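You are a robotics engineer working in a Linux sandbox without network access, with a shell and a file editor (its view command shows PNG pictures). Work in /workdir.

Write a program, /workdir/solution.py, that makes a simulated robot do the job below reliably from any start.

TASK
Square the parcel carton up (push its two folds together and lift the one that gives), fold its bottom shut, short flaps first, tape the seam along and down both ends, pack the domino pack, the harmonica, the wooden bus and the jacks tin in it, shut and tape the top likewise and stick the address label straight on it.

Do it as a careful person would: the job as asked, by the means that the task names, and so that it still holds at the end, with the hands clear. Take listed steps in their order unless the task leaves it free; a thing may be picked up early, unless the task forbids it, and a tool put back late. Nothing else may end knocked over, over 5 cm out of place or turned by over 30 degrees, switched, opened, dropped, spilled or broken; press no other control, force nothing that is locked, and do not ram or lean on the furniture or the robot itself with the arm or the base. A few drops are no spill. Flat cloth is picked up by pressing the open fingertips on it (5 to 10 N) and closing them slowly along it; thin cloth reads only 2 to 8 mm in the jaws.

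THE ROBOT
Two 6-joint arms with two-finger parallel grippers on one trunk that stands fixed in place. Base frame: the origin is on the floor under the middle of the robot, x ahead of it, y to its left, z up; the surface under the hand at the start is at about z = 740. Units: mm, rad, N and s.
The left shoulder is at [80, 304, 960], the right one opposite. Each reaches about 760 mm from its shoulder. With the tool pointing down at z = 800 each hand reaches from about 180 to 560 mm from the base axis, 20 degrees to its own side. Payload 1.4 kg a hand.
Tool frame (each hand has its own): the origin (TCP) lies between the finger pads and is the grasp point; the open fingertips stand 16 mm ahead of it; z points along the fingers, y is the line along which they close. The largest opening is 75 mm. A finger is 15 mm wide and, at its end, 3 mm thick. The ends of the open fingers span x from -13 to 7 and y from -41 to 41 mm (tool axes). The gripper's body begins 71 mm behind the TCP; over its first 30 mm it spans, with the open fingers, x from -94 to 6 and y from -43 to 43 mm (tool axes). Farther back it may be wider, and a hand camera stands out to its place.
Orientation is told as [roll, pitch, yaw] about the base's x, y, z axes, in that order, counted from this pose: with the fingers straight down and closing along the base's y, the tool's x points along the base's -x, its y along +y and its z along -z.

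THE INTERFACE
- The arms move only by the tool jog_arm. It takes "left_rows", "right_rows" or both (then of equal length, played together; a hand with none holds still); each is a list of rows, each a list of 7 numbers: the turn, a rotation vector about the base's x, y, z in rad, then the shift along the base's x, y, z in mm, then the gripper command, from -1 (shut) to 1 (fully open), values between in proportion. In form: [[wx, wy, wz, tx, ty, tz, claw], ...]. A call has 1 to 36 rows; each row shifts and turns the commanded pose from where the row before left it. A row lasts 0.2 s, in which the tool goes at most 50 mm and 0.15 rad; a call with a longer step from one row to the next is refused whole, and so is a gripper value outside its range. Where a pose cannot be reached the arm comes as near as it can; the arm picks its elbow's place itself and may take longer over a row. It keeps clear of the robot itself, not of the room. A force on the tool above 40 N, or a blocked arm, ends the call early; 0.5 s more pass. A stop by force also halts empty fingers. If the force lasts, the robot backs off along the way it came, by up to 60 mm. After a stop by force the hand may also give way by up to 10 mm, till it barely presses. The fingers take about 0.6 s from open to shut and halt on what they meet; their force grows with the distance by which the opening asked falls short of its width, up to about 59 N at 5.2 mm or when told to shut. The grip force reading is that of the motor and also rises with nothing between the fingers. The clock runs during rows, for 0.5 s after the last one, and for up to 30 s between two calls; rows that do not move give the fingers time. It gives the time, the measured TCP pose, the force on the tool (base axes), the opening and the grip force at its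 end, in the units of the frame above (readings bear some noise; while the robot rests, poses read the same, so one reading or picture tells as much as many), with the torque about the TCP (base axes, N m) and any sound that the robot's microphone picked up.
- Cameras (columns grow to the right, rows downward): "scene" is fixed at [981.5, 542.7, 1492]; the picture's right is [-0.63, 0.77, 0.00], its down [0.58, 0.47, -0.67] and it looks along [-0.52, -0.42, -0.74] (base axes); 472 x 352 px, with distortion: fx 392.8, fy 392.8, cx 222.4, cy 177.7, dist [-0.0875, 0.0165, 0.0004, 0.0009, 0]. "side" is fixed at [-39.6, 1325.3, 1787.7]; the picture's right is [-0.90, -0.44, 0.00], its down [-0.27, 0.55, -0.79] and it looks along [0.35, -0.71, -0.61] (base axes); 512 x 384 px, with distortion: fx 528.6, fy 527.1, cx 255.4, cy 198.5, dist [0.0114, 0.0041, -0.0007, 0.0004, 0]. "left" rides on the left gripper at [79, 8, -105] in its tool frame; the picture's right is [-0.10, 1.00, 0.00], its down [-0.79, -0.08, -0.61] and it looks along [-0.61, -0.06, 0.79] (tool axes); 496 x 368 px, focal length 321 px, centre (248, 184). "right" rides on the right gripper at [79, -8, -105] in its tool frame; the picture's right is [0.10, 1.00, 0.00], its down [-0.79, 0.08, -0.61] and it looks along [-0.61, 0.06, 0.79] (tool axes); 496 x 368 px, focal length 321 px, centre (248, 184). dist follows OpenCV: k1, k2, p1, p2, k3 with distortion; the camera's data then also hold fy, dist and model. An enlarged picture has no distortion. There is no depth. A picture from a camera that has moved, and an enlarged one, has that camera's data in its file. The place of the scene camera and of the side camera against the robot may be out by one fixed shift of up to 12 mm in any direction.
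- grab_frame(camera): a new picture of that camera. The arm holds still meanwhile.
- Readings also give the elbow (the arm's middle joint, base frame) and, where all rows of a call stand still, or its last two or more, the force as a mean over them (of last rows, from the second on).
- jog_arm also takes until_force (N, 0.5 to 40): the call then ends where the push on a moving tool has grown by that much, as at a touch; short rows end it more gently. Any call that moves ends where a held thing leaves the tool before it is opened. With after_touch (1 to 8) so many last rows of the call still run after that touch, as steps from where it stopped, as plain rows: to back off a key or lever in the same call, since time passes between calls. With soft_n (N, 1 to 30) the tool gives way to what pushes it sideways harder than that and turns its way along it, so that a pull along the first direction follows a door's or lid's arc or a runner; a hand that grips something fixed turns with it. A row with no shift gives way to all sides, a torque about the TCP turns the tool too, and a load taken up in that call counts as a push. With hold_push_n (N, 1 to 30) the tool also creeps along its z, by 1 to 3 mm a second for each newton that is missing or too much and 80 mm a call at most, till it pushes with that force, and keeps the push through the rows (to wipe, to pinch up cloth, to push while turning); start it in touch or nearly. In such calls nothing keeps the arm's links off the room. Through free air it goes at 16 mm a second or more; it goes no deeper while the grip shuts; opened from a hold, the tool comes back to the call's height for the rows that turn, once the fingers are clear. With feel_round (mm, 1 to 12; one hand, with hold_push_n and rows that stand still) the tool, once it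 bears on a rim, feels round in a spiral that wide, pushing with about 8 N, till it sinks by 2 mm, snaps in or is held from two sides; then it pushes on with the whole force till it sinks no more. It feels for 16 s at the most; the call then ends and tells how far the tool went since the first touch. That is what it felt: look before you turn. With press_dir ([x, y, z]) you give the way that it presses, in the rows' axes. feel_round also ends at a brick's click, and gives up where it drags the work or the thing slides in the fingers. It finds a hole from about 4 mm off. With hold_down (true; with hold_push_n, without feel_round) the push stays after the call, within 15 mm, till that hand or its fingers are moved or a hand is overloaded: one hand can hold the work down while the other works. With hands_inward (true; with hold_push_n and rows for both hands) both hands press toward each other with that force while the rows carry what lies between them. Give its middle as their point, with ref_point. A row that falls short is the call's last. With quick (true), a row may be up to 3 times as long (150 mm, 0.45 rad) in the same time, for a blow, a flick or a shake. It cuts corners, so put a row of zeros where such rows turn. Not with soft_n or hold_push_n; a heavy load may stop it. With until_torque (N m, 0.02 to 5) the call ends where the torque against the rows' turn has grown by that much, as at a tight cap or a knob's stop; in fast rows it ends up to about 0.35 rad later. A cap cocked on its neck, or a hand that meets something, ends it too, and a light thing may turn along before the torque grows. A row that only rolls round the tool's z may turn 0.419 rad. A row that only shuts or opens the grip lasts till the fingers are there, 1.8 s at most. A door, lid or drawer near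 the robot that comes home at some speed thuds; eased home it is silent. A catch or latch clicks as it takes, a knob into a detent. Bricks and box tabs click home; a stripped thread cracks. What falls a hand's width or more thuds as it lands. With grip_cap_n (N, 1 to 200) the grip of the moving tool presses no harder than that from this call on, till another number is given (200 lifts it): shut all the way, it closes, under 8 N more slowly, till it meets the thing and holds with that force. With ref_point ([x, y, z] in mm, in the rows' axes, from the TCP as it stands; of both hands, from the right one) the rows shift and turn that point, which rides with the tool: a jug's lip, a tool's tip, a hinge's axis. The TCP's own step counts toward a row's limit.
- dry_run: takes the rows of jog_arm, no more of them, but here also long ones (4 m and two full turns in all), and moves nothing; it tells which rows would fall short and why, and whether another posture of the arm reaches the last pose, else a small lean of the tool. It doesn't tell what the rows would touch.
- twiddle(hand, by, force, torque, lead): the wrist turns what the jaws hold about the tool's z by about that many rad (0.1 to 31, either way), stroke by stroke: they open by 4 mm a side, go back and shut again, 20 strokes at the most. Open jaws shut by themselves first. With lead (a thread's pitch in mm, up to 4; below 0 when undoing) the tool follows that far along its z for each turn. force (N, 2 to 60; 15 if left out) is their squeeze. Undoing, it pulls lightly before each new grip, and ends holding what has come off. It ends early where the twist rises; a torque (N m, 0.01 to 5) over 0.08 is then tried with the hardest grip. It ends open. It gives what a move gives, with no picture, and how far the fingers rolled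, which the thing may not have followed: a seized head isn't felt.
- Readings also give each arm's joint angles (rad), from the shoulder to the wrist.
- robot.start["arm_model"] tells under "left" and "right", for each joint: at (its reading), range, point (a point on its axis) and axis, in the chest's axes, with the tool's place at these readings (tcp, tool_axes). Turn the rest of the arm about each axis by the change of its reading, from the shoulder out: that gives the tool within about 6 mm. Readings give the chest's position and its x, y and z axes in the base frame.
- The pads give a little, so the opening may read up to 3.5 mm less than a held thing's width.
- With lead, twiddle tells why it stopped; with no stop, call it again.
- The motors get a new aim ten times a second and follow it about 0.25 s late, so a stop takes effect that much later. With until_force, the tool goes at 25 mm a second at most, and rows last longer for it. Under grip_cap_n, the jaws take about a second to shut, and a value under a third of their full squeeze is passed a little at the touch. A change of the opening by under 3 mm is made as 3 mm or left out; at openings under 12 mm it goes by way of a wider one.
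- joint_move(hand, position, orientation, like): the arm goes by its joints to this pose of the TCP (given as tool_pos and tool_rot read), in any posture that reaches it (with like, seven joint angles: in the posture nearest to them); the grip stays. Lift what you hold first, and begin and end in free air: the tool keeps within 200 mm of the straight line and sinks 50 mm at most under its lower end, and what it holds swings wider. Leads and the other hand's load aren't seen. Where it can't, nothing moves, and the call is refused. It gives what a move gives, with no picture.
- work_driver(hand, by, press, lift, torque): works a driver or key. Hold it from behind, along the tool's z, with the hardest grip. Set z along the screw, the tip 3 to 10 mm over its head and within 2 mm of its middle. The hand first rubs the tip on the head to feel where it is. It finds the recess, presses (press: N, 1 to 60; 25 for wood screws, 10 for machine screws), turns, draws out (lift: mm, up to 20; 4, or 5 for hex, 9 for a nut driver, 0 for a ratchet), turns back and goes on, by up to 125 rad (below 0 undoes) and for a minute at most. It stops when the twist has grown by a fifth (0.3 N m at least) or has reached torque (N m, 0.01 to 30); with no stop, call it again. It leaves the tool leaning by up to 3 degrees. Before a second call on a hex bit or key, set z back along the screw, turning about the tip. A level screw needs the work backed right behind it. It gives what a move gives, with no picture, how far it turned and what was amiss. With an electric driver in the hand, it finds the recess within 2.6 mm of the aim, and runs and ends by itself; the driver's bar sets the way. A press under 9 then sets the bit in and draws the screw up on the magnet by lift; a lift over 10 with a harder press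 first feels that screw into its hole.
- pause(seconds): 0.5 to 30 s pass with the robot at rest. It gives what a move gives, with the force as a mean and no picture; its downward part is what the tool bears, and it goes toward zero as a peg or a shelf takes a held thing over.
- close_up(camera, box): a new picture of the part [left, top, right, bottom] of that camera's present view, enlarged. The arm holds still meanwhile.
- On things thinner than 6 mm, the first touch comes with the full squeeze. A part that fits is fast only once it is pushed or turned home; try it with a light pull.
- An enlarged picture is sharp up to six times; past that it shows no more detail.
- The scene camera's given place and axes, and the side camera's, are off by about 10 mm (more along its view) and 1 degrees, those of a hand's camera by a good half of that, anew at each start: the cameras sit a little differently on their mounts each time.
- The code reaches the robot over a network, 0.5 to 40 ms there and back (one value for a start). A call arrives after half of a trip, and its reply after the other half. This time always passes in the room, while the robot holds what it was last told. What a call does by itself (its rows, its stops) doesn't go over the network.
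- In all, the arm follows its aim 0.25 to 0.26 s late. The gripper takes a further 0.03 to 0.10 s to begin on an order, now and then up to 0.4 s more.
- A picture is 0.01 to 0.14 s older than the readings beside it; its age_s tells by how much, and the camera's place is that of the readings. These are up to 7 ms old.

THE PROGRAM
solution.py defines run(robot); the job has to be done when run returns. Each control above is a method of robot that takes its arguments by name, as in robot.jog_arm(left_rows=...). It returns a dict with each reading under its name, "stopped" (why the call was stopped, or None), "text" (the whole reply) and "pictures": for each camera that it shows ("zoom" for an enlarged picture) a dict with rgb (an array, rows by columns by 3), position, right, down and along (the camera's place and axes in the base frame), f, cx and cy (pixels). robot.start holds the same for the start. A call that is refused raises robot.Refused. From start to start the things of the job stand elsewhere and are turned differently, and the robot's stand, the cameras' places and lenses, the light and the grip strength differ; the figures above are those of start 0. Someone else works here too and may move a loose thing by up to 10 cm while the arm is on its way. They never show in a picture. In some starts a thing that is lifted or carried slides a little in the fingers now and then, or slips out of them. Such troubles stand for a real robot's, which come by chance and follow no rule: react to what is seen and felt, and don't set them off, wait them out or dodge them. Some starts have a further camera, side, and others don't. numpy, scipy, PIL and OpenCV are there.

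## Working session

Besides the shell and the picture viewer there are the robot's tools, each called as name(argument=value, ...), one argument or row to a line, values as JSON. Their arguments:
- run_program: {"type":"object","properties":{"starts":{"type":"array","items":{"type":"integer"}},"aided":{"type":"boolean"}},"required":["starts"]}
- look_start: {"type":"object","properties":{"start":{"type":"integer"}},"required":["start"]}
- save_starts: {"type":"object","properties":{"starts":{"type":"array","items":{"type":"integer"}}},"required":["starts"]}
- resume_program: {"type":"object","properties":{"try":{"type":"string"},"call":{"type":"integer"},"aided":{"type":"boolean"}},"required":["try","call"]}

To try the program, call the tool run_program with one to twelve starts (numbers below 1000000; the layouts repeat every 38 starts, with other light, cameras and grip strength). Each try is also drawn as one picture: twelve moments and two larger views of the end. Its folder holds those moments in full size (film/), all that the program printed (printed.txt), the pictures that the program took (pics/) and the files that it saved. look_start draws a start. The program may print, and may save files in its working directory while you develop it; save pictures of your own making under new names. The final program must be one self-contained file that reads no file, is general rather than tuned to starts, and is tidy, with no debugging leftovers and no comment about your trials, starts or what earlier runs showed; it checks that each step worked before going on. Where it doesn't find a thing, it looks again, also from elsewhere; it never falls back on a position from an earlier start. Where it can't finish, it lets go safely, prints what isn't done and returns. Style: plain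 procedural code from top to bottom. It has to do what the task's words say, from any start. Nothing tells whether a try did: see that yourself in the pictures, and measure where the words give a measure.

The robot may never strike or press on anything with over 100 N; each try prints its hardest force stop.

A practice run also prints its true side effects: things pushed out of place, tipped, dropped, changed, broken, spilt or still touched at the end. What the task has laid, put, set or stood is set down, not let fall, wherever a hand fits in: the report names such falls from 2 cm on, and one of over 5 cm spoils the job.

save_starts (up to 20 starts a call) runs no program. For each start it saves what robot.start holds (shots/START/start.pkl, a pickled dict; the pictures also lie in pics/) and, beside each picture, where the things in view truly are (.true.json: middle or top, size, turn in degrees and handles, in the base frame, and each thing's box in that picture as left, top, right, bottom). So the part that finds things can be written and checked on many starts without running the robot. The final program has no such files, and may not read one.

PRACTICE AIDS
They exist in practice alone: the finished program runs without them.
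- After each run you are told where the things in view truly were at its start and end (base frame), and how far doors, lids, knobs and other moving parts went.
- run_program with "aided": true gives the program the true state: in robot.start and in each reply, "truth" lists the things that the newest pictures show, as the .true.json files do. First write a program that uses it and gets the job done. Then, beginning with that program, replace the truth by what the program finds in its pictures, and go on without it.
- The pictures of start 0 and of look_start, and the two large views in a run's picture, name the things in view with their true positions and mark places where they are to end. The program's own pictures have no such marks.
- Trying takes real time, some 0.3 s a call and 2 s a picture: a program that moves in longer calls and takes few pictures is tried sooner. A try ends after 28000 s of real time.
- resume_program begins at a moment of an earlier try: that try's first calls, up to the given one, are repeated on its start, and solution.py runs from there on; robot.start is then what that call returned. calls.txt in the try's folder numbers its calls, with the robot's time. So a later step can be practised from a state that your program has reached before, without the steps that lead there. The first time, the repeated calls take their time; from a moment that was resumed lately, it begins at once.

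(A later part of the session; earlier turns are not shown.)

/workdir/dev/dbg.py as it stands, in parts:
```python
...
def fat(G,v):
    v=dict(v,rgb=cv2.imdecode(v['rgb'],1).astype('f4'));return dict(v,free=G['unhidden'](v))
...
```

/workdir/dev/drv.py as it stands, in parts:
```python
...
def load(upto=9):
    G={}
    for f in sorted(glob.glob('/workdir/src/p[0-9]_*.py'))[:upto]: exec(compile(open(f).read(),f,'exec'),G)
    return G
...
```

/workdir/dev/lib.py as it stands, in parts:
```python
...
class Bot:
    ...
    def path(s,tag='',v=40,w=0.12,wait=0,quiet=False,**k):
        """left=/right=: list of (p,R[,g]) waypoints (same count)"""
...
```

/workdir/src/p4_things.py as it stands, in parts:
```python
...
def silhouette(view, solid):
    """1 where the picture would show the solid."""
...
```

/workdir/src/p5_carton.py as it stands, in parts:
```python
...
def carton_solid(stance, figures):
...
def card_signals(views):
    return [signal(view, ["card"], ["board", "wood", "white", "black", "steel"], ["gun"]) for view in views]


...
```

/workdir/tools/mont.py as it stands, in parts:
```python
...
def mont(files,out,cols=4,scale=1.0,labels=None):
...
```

View /workdir/v/a.png

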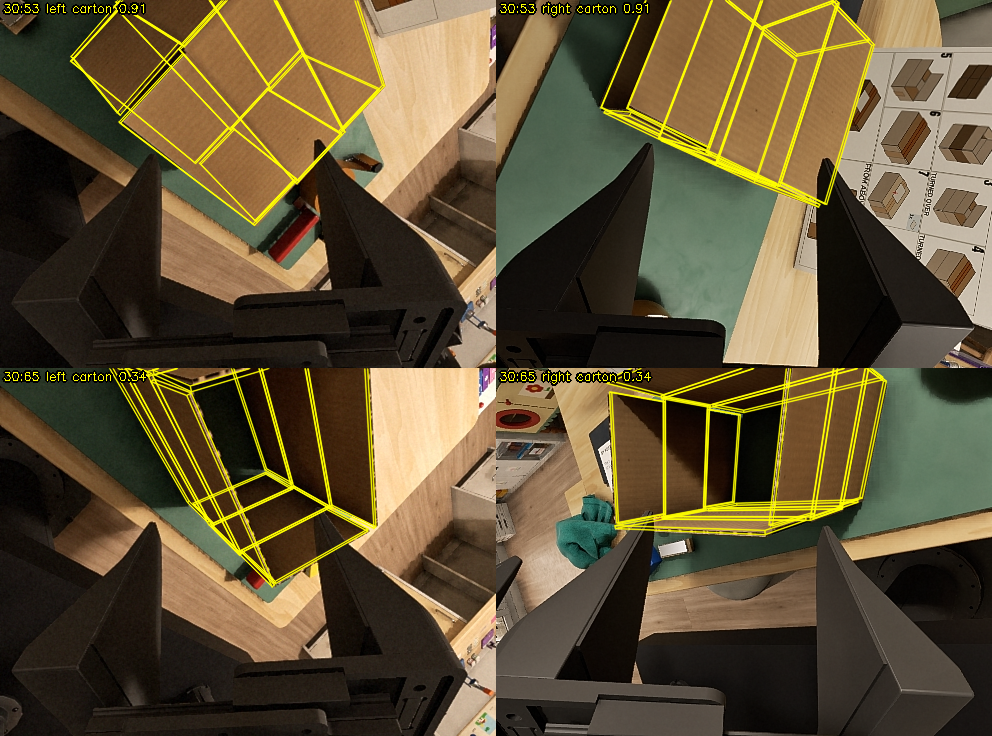

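```bash
cd /workdir; cat > /tmp/a.py <<'E'
import sys;sys.path.insert(0,'/workdir/dev');sys.path.insert(0,'/workdir/tools')
from dbg import *;from mont import mont
G=load();globals().update(G);np.set_printoptions(precision=2)
R=pickle.load(open('runs/087_start30/rep/071_carton.pkl','rb'));state.update(R['state']);V=[fat(G,v) for v in R['views']];ims=[]
for v,s in zip(V,card_signals(V)):
    ims+=[((v['rgb'][...,::-1]/255)**.6*255).astype('u1'),cv2.cvtColor((s*127+127).astype('u1'),cv2.COLOR_GRAY2BGR)]
    m=cv2.erode(silhouette(v,carton_solid('on flaps',R['found'])),np.ones((7,7)))>0;t=v['tints'][m&(v['free']>.9)]
    for a,b in((-9,-2),(-2,-1.5),(-1.5,-1),(-1,-.5),(-.5,1)):
        u=t[(t[:,2]>a)&(t[:,2]<b)]
        if len(u)>50 and len(ims)<5: print(v['hand'],a,b,len(u),np.percentile(u[:,0],[5,50,95]),np.percentile(u[:,1],[5,50,95]))
print(state['colour'])
mont(ims[:8],'v/a.png',4,.5)
E
python /tmp/a.py
```

```text
left -9 -2 1920 [0.02 0.32 0.52] [-0.26  0.03  0.29]
left -2 -1.5 5523 [0.16 0.32 0.43] [-0.5  -0.24 -0.01]
left -1.5 -1 12523 [0.09 0.16 0.27] [-0.47 -0.29 -0.16]
left -1 -0.5 8402 [0.06 0.12 0.16] [-0.34 -0.23 -0.13]
left -0.5 1 1243 [-0.11 -0.03  0.05] [-0.09  0.05  0.17]
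right -9 -2 4313 [0.01 0.38 0.48] [-0.2   0.03  0.28]
right -2 -1.5 3092 [0.29 0.37 0.44] [-0.46 -0.27 -0.1 ]
right -1.5 -1 3266 [0.11 0.21 0.28] [-0.47 -0.34 -0.17]
right -1 -0.5 6567 [0.03 0.06 0.13] [-0.25 -0.1  -0.03]
right -0.5 1 15420 [-0.03  0.06  0.08] [-0.11 -0.08  0.07]
{'left': (array([ 0.33, -0.49,  4.8 ], dtype=float32), array([1.03, 1.03, 1.  ])), 'right': (array([ 0.29, -0.45,  4.83], dtype=float32), array([1., 1., 1.]))}
```

View /workdir/v/a.png

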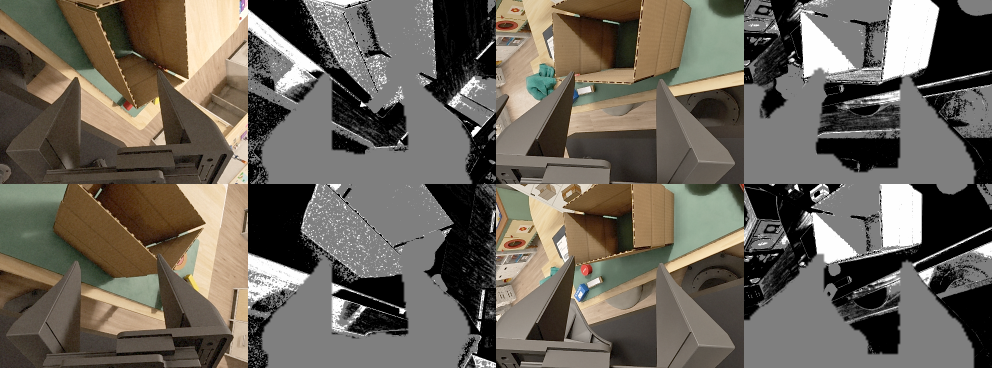

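```bash
cd /workdir; ls; wc -l src/*; cat src/p1_core.py
```

```text
dev
pics
runs
shots
solution.py
src
start0
tools
v
  451 src/p1_core.py
  176 src/p2_camera.py
  114 src/p3_calib.py
  147 src/p4_things.py
  374 src/p5_carton.py
  140 src/p6_tape.py
   94 src/p9_run.py
 1496 total
"""Square up a flat parcel carton, tape its bottom, pack it, tape its top and label it.

Units are mm, rad and N. A pose is (position, rotation matrix) of a tool. The program first
calibrates both arms and their cameras on the packing board; from then on all poses are true ones
in the frame of that calibration, and only move() and tool_pose() deal with the robot's own figures.
A solid is a list of boxes, each (middle, axes, half sizes).
A step that cannot go on raises RuntimeError.
"""
import cv2
import numpy as np

X, Y, Z = np.eye(3)
HANDS = ("left", "right")
SIDE = {"left": 1, "right": -1}
OTHER = {"left": "right", "right": "left"}

state = {}


# ---------------------------------------------------------------- geometry

def vec(*values):
    return np.array(values, float)


def norm(v):
    return float(np.linalg.norm(v))


def unit(v):
    return v / norm(v)


def level(v):
    return v * vec(1, 1, 0)


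def cross(a, b):
    return vec(a[1] * b[2] - a[2] * b[1], a[2] * b[0] - a[0] * b[2], a[0] * b[1] - a[1] * b[0])


def rot(w):
    """Rotation matrix of a rotation vector."""
    return cv2.Rodrigues(np.asarray(w, float))[0]


def rotvec(R):
    return cv2.Rodrigues(R)[0].ravel()


def axes(x, y, z):
    return np.column_stack([x, y, z])


def heading(angle):
    return vec(np.cos(angle), np.sin(angle), 0)


def azimuth(v):
    return float(np.arctan2(v[1], v[0]))


def wrap(angle, period=2 * np.pi):
    return (angle + period / 2) % period - period / 2


def drum(middle, R, radius, half_height):
    """A cylinder along the third axis of R, as a solid."""
    half = vec(0.985 * radius, 0.264 * radius, half_height)
    return [(middle, R @ rot(Z * k * np.pi / 6), half) for k in range(6)]


def stack(solid):
    return [np.array(part) for part in zip(*solid)]


def distances(points, boxes):
    """Signed distance of each point to the nearest of the stacked boxes."""
    middles, Rs, halves = boxes
    beyond = np.abs((points[None] - middles[:, None]) @ Rs) - halves[:, None]
    outside = np.sqrt((np.maximum(beyond, 0) ** 2).sum(2))
    return (outside + np.minimum(beyond.max(2), 0)).min(0)


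def least_squares(misfit, x, prior, spread, tolerance, rounds=4):
    """Gauss-Newton fit with a Gaussian prior, in which misfits beyond the tolerance count little."""
    for _ in range(rounds):
        r = misfit(x)
        J = np.column_stack([(misfit(x + 1e-3 * step) - r) * 1e3 for step in np.diag(spread)])
        change = np.zeros(len(x))
        for _ in range(6):
            weight = 1 / (1 + ((r + J @ change) / tolerance) ** 2) / 9
            normal = J.T @ (J * weight[:, None]) + np.eye(len(x))
            change = -np.linalg.solve(normal, J.T @ (weight * r) + (x - prior) / spread)
        x = x + change * spread
        if np.abs(change).max() < 0.01:
            break
    return x


# ---------------------------------------------------------------- the arms

DOWN = np.diag([-1.0, 1, -1])
TIP = vec(0, 0, 16)
FULL_OPENING = 75
BASE = {hand: vec(60, 300 * SIDE[hand], 960) for hand in HANDS}
SHOULDER, UPPER_ARM, WRIST = 20, 264, 74
FOREARM, FOREARM_BEND = np.hypot(245, 60), np.arctan2(60, 245)
WRIST_TO_TOOL = vec(44, 0, 166.3)
JOINT_LOW = vec(-2.583, -1.536, 0.035, -1.536, 0.035, -2.059)
JOINT_HIGH = vec(3.019, 2.059, 3.054, 1.536, 3.107, 2.059)
SERVO_STIFFNESS = vec(250, 220, 220, 11, 12, 9.5)           # N m per rad
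LINK_GIVE = np.radians([0, 0.05, 0.07, 0.4, 0.4, 0.4])      # rad per N m, unseen by the motors
LINK_WEIGHTS = vec(0, 6, 12, 4, 4, 7)


def joints_for(hand, p, R):
    """Joint angles that give a pose, and how far they are from the nearest limit."""
    wrist = p - R @ WRIST_TO_TOOL - BASE[hand]
    swing = azimuth(wrist)
    out, fingers = heading(swing), R[:, 2]
    pitch = (np.arctan2(fingers @ out, fingers[2]) + 1) % (2 * np.pi) - 1
    lean = np.arcsin(np.clip(fingers @ cross(Z, out), -1, 1))
    r = wrist @ out - SHOULDER - WRIST * np.sin(pitch)
    h = wrist[2] - WRIST * np.cos(pitch)
    stretch = (r * r + h * h - UPPER_ARM ** 2 - FOREARM ** 2) / (2 * UPPER_ARM * FOREARM)
    bend = np.arccos(np.clip(stretch, -1, 1))
    shoulder = np.arctan2(r, h) - np.arctan2(FOREARM * np.sin(bend), UPPER_ARM + FOREARM * np.cos(bend))
    elbow = bend + FOREARM_BEND
    roll = azimuth((rot(Z * swing) @ rot(Y * (pitch - np.pi)) @ rot(X * lean) @ DOWN).T @ R[:, 0])
    s = SIDE[hand]
    q = vec(-s * swing, shoulder, elbow, pitch - shoulder - elbow, np.pi / 2 + s * lean, -s * roll)
    return q, min((q - JOINT_LOW).min(), (JOINT_HIGH - q).min(), bend - 0.25 - max(stretch - 1, 0))


def arm_at(hand, q):
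    """The tool's pose at these joint angles, with a point on each joint's axis and these axes."""
    s = SIDE[hand]
    swing, pitch = -s * q[0], q[1] + q[2] + q[3]
    out = heading(swing)
    points = [BASE[hand], BASE[hand] + SHOULDER * out]
    for length, slope in ((UPPER_ARM, q[1]), (FOREARM, q[1] + q[2] - FOREARM_BEND), (WRIST, pitch)):
        points.append(points[-1] + length * (out * np.sin(slope) + Z * np.cos(slope)))
    pitched = rot(Z * swing) @ rot(Y * (pitch - np.pi))
    R = pitched @ rot(X * s * (q[4] - np.pi / 2)) @ DOWN @ rot(Z * -s * q[5])
    across = pitched[:, 1]
    directions = np.array([-s * Z, across, across, across, s * pitched[:, 0], -s * R[:, 2]])
    return points[4] + R @ WRIST_TO_TOOL, R, np.array(points + points[4:]), directions


def weight_torques(hand, q):
    """Torque of the arm's own weight about each joint, in N m."""
    p, R, points, directions = arm_at(hand, q)
    middles = np.vstack([(points[:3] + points[1:4]) / 2, points[3:5], p + R @ vec(-40, 0, -95)])
    weights = np.cumsum(LINK_WEIGHTS[::-1])[::-1]
    moments = np.cumsum((middles * LINK_WEIGHTS[:, None])[::-1], 0)[::-1] - points * weights[:, None]
    return (moments[:, 0] * directions[:, 1] - moments[:, 1] * directions[:, 0]) / 1000


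def corrected(hand, q, torques, errors):
    """True pose at the read joint angles; errors holds six joint offsets, then the base's shift."""
    p, R = arm_at(hand, q + errors[:6] + LINK_GIVE * torques)[:2]
    return p + errors[6:9], R


def read_pose(hand):
    roll, pitch, yaw = state["reading"][hand + "_tool_rot"]
    return vec(*state["reading"][hand + "_tool_pos"]), rot(Z * yaw) @ rot(Y * pitch) @ rot(X * roll) @ DOWN


def true_pose(hand, pose):
    q = joints_for(hand, *pose)[0]
    return corrected(hand, q, weight_torques(hand, q), state["errors"][hand])


def tool_pose(hand):
    return true_pose(hand, read_pose(hand))


def tip_place(hand):
    p, R = tool_pose(hand)
    return p + R @ TIP


def motor_joints(hand, pose):
    """The joint readings at which the tool truly has this pose, and their margin to the limits."""
    errors = state["errors"][hand]
    q, margin = joints_for(hand, pose[0] - errors[6:9], pose[1])
    q = q - errors[:6] - LINK_GIVE * weight_torques(hand, q)
    return q, min(margin + 0.03, (q - JOINT_LOW).min(), (JOINT_HIGH - q).min())


def placing(point, R, at=TIP):
    """The pose with rotation R that has the tool's point `at` on the given point."""
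    return point - R @ at, R


def pushing(hand, pose, force, at=TIP):
    """The pose to ask of the soft arm so that, held up at `pose`, its point `at` exerts the force."""
    shift = state["errors"][hand][6:9]
    q = joints_for(hand, pose[0] - shift, pose[1])[0]
    p, R, points, directions = arm_at(hand, q)
    torques = (np.cross(p + R @ at - points, force) * directions).sum(1) / 1000
    p, R = arm_at(hand, q + torques / SERVO_STIFFNESS)[:2]
    return p + shift, R


def within_reach(hand, pose, margin=0.1):
    """The same fingertip place, with the fingers turned as little as the reach needs."""
    tip = pose[0] + pose[1] @ TIP
    out = unit(level(tip - BASE[hand]))
    for angle in np.arange(0, 1.3, 0.03):
        for axis in (cross(out, Z), out / 2, -out / 2, Z / 2, -Z / 2):
            eased = placing(tip, rot(axis * angle) @ pose[1])
            if motor_joints(hand, eased)[1] >= margin:
                return eased
    return pose


# ---------------------------------------------------------------- keeping clear

FINGER_LEVELS = ((15, -5, 3), (9, -11, 4), (2, -17, 5.5), (-6, -25, 7), (-14, -32, 10),
                 (-24, -41, 14), (-36, -53, 19), (-48, -72, 25), (-57, -94, 25))     # z, least x, thickness
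TRUNK = stack([(vec(0, 0, 827), np.eye(3), vec(151, 425, 28)), (vec(0, 0, 400), np.eye(3), vec(90, 90, 400))])
HAND_HULL = vec([-38, 0, -71, 85], [-17, 0, 18, 45])         # what the robot keeps off its own trunk


def hand_balls(hand, opening):
    """The gripper and its camera as balls (x, y, z, radius) in the tool's frame."""
    balls = []
    for z, least, thickness in FINGER_LEVELS:
        r = thickness / 2
        for x in np.linspace(least + r, 6 - r, 2 + int((6 - least) / (thickness + 6))):
            balls += [(x, s * (opening / 2 + r), z, r) for s in (-1, 1)]
    balls += [(x, y, -79, 13) for x in np.linspace(-83, -5, 4) for y in np.linspace(-34, 34, 4)]
    balls += [(-44, 0, z, 30) for z in (-115, -140, -165)] + [(-85, 0, -113, 14)]
    balls += [(x, 6 * SIDE[hand], -127, 9) for x in (0, 20, 40, 60)] + [(88, 8 * SIDE[hand], -122, 23)]
    return np.array(balls, float)


def as_balls(solid, pose):
    """A solid that is held, as balls in the frame of the tool's pose."""
    balls = []
    for middle, R, half in solid:
        radius = max(half.min(), 6)
        spots = [np.linspace(-1, 1, 1 + int(1.2 * h / radius - 0.5)) * max(h - radius, 0) for h in half]
        balls += [(*(middle + R @ spot - pose[0]) @ pose[1], 1.1 * radius)
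                  for spot in np.stack(np.meshgrid(*spots), -1).reshape(-1, 3)]
    return np.array(balls)


def tool_balls(hand, opening=None):
    opening = state["opening"][hand] if opening is None else opening
    return np.vstack([hand_balls(hand, opening), state["load"][hand]])


def arm_balls(hand, q, tool):
    """The whole arm at the read joint angles as balls; the first eight are its shoulder and upper arm."""
    errors = state["errors"][hand]
    p, R, points, directions = arm_at(hand, q + errors[:6])
    shoulder, elbow, wrist, last = points[1:5]
    motor = directions[4] * SIDE[hand]
    links = [(*(points[0] - Z * drop), 48) for drop in (0, 40)]
    links += [(*(shoulder + (elbow - shoulder) * f), 42) for f in np.linspace(0, 1, 6)]
    links += [(*(elbow + (wrist - elbow) * f), 37) for f in np.linspace(0.17, 1, 6)]
    links += [(*(last + motor * d), 30) for d in (25, 50)] + [(*((wrist + last) / 2 + motor * 30), 32)]
    balls = np.vstack([links, np.column_stack([p + tool[:, :3] @ R.T, tool[:, 3]])])
    balls[:, :3] += errors[6:9]
    return balls


def present_joints(hand):
    return joints_for(hand, *read_pose(hand))[0]


def balls_gap(a, b):
    squares = (a[:, :3] ** 2).sum(1)[:, None] + (b[:, :3] ** 2).sum(1) - 2 * a[:, :3] @ b[:, :3].T
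    return float((np.sqrt(np.maximum(squares, 0)) - a[:, 3:] - b[:, 3]).min())


def obstacles(skip=()):
    return stack([box for name, solid in state["solids"].items() if name not in skip for box in solid])


def own_room(hand, q, balls):
    """Free room between an arm and the robot's own trunk and shoulder, of which the robot keeps wide."""
    p, R = arm_at(hand, q)[:2]
    hull = np.vstack([balls[14:], np.column_stack([p + HAND_HULL[:, :3] @ R.T, HAND_HULL[:, 3]])])
    return min((distances(hull[:, :3], TRUNK) - hull[:, 3]).min(), balls_gap(balls[17:], balls[:8]) - 20)


def clearance(hand, q, tool, boxes, other=None):
    """Free room round an arm at these joint angles."""
    balls = arm_balls(hand, q, tool)
    room = min((distances(balls[4:, :3], boxes) - balls[4:, 3]).min(), own_room(hand, q, balls))
    return room if other is None else min(room, balls_gap(balls, other) - 25)


# ---------------------------------------------------------------- moving

def command(name, **arguments):
    reply = getattr(state["robot"], name)(**arguments)
    if "left_tool_pos" in reply:
        state["reading"] = reply
    return reply


def resync(*hands):
    """Take a resting, untouched tool's place as the place that it was last sent to."""
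    for hand in hands:
        state["aim"][hand] = read_pose(hand)


def play(stations, speed, spin, wait=0, **options):
    """Send the hands through stations (position, rotation, opening) given in the robot's own figures."""
    rows, aims = {hand: [] for hand in stations}, {hand: [state["aim"][hand]] for hand in stations}
    for leg in zip(*stations.values()):
        steps = {hand: (rotvec(R @ aims[hand][-1][1].T), p - aims[hand][-1][0], opening)
                 for hand, (p, R, opening) in zip(stations, leg)}
        count = int(max(max(norm(w) / spin, norm(d) / speed) for w, d, _ in steps.values())) + 1
        for hand, (w, d, opening) in steps.items():
            p, R = aims[hand][-1]
            rows[hand] += [[*(w / count), *(d / count), 2 * opening / FULL_OPENING - 1]] * count
            aims[hand] += [(p + d * k / count, rot(w * k / count) @ R) for k in range(1, count + 1)]
    for hand in stations:
        rows[hand] += [[0] * 6 + rows[hand][-1][6:]] * wait
        aims[hand] += aims[hand][-1:] * wait
        state["opening"][hand] = stations[hand][-1][2]
    total = len(rows[hand])
    for first in range(0, total, 36):
        batch = {hand + "_rows": np.array(rows[hand][first:first + 36]).tolist() for hand in stations}
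        reply = command("jog_arm", **batch, **options)
        state["heard"] += reply["text"]
        for hand in stations:
            state["aim"][hand] = aims[hand][min(first + 36, total)]
        short = "out of reach" in reply["text"] and any(
            norm(read_pose(hand)[0] - state["aim"][hand][0]) > 25 for hand in stations)
        if reply["stopped"] or short:
            resync(*stations)
            if short or "until_force" not in options:
                raise RuntimeError(f"a move was cut short ({reply['stopped'] or 'out of reach'})")
            return True
    return False


def move(paths, speed=40, spin=0.12, wait=0, opening=None, **options):
    """Move hands along lists of true poses, each with an optional opening. True if a touch ended it."""
    stations = {}
    for hand, path in paths.items():
        stations[hand] = []
        width = state["opening"][hand] if opening is None else opening
        for pose in path:
            q, margin = motor_joints(hand, pose)
            if margin < -0.1:
                raise RuntimeError(f"the {hand} hand cannot reach {pose[0].round()}")
            width = pose[2] if len(pose) > 2 else width
            stations[hand].append((*arm_at(hand, np.clip(q, JOINT_LOW + 0.01, JOINT_HIGH - 0.01))[:2], width))
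    return play(stations, speed, spin, wait, **options)


def shift(hand, by, speed=40, **options):
    p, R = state["aim"][hand]
    return play({hand: [(p + by, R, state["opening"][hand])]}, speed, 0.12, **options)


def grip(hands, opening, wait=4, **options):
    play({hand: [(*state["aim"][hand], opening)] for hand in hands}, 40, 0.12, wait, **options)


def jaw_width(hand):
    return state["reading"][hand + "_grip_width"]


def joint_line(hand, a, b):
    """Joint angles from a (left out) to b, close enough together to be checked and followed."""
    count = int(np.abs((b - a) * vec(500, 450, 400, 280, 220, 130)).sum() / 35) + 1
    return [a + (b - a) * k / count for k in range(1, count + 1)]


def find_route(hand, start, goal, other, skip, margin):
    """A way through joint space that keeps clear, by as few and as slight detours as will do."""
    boxes, tool = obstacles(skip), tool_balls(hand)
    ends = [(arm_at(hand, q)[0], clearance(hand, q, tool, boxes, other) - 2) for q in (start, goal)]
    if ends[1][1] < -4:
        return None

    def is_clear(q):
        p = arm_at(hand, q)[0]
        needed = min([margin] + [room + 0.15 * max(norm(p - end) - 20, 0) for end, room in ends])
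        return clearance(hand, q, tool, boxes, other) >= needed

    chance = np.random.default_rng(0)
    for attempt in range(400):
        detour = chance.normal(size=(2, 6)) * min(attempt / 100, 1) * 0.45
        vias = [start + (goal - start) * f + d for f, d in zip((0.15, 0.85), detour)]
        stops = [start, *np.clip(vias, JOINT_LOW + 0.05, JOINT_HIGH - 0.05), goal] if attempt else [start, goal]
        route = [q for a, b in zip(stops, stops[1:]) for q in joint_line(hand, a, b)]
        if min(q[2] for q in route) > FOREARM_BEND + 0.2 and all(map(is_clear, route[::-4] + route)):
            return route
    return None


def travel_joints(goals, speed=45, skip=(), margin=18):
    """Take the hands to these joint angles through free air: together if they can, else in turn."""
    for order in (list(goals), list(goals)[::-1]):
        places, routes = {hand: present_joints(hand) for hand in HANDS}, {}
        for hand in order:
            other = arm_balls(OTHER[hand], places[OTHER[hand]], tool_balls(OTHER[hand]))
            routes[hand] = find_route(hand, places[hand], goals[hand], other, skip, margin)
            places[hand] = goals[hand]
        if all(routes.values()):
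            break
    else:
        raise RuntimeError("there is no free way for the " + " and the ".join(goals) + " hand")
    longest = max(map(len, routes.values()))
    even = {hand: [route[(k + 1) * len(route) // longest - 1 if (k + 1) * len(route) >= longest else 0]
                   for k in range(longest)] for hand, route in routes.items()}
    tools = {hand: tool_balls(hand) for hand in HANDS}
    together = len(goals) == 2 and all(
        balls_gap(*(arm_balls(hand, even[hand][k], tools[hand]) for hand in HANDS)) > 45 for k in range(longest))
    for group in [even] if together else [{hand: routes[hand]} for hand in order]:
        play({hand: [(*arm_at(hand, q)[:2], state["opening"][hand]) for q in route]
              for hand, route in group.items()}, speed, speed / 320, wait=1)
    resync(*goals)


def travel(goals, opening=None, **options):
    """Take the hands to these true poses through free air."""
    joints = {}
    for hand, pose in goals.items():
        joints[hand], margin = motor_joints(hand, pose)
        if margin < 0:
            raise RuntimeError(f"the {hand} hand cannot reach {pose[0].round()}")
        if opening is not None:
            state["opening"][hand] = opening
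    travel_joints(joints, **options)


def settle(goals, speed=20):
    """Move to true poses in free air, then make up for what the soft joints have left."""
    for _ in range(2):
        move({hand: [pose] for hand, pose in goals.items()}, speed)
        resync(*goals)


def room_for(hand, pose, boxes, opening=None):
    """How well a pose can be taken: the free room round the arm, less where a joint nears its limit."""
    q, margin = motor_joints(hand, pose)
    if margin < 0.03:
        return -100
    return min(clearance(hand, q, tool_balls(hand, opening), boxes), 150 * margin)
```

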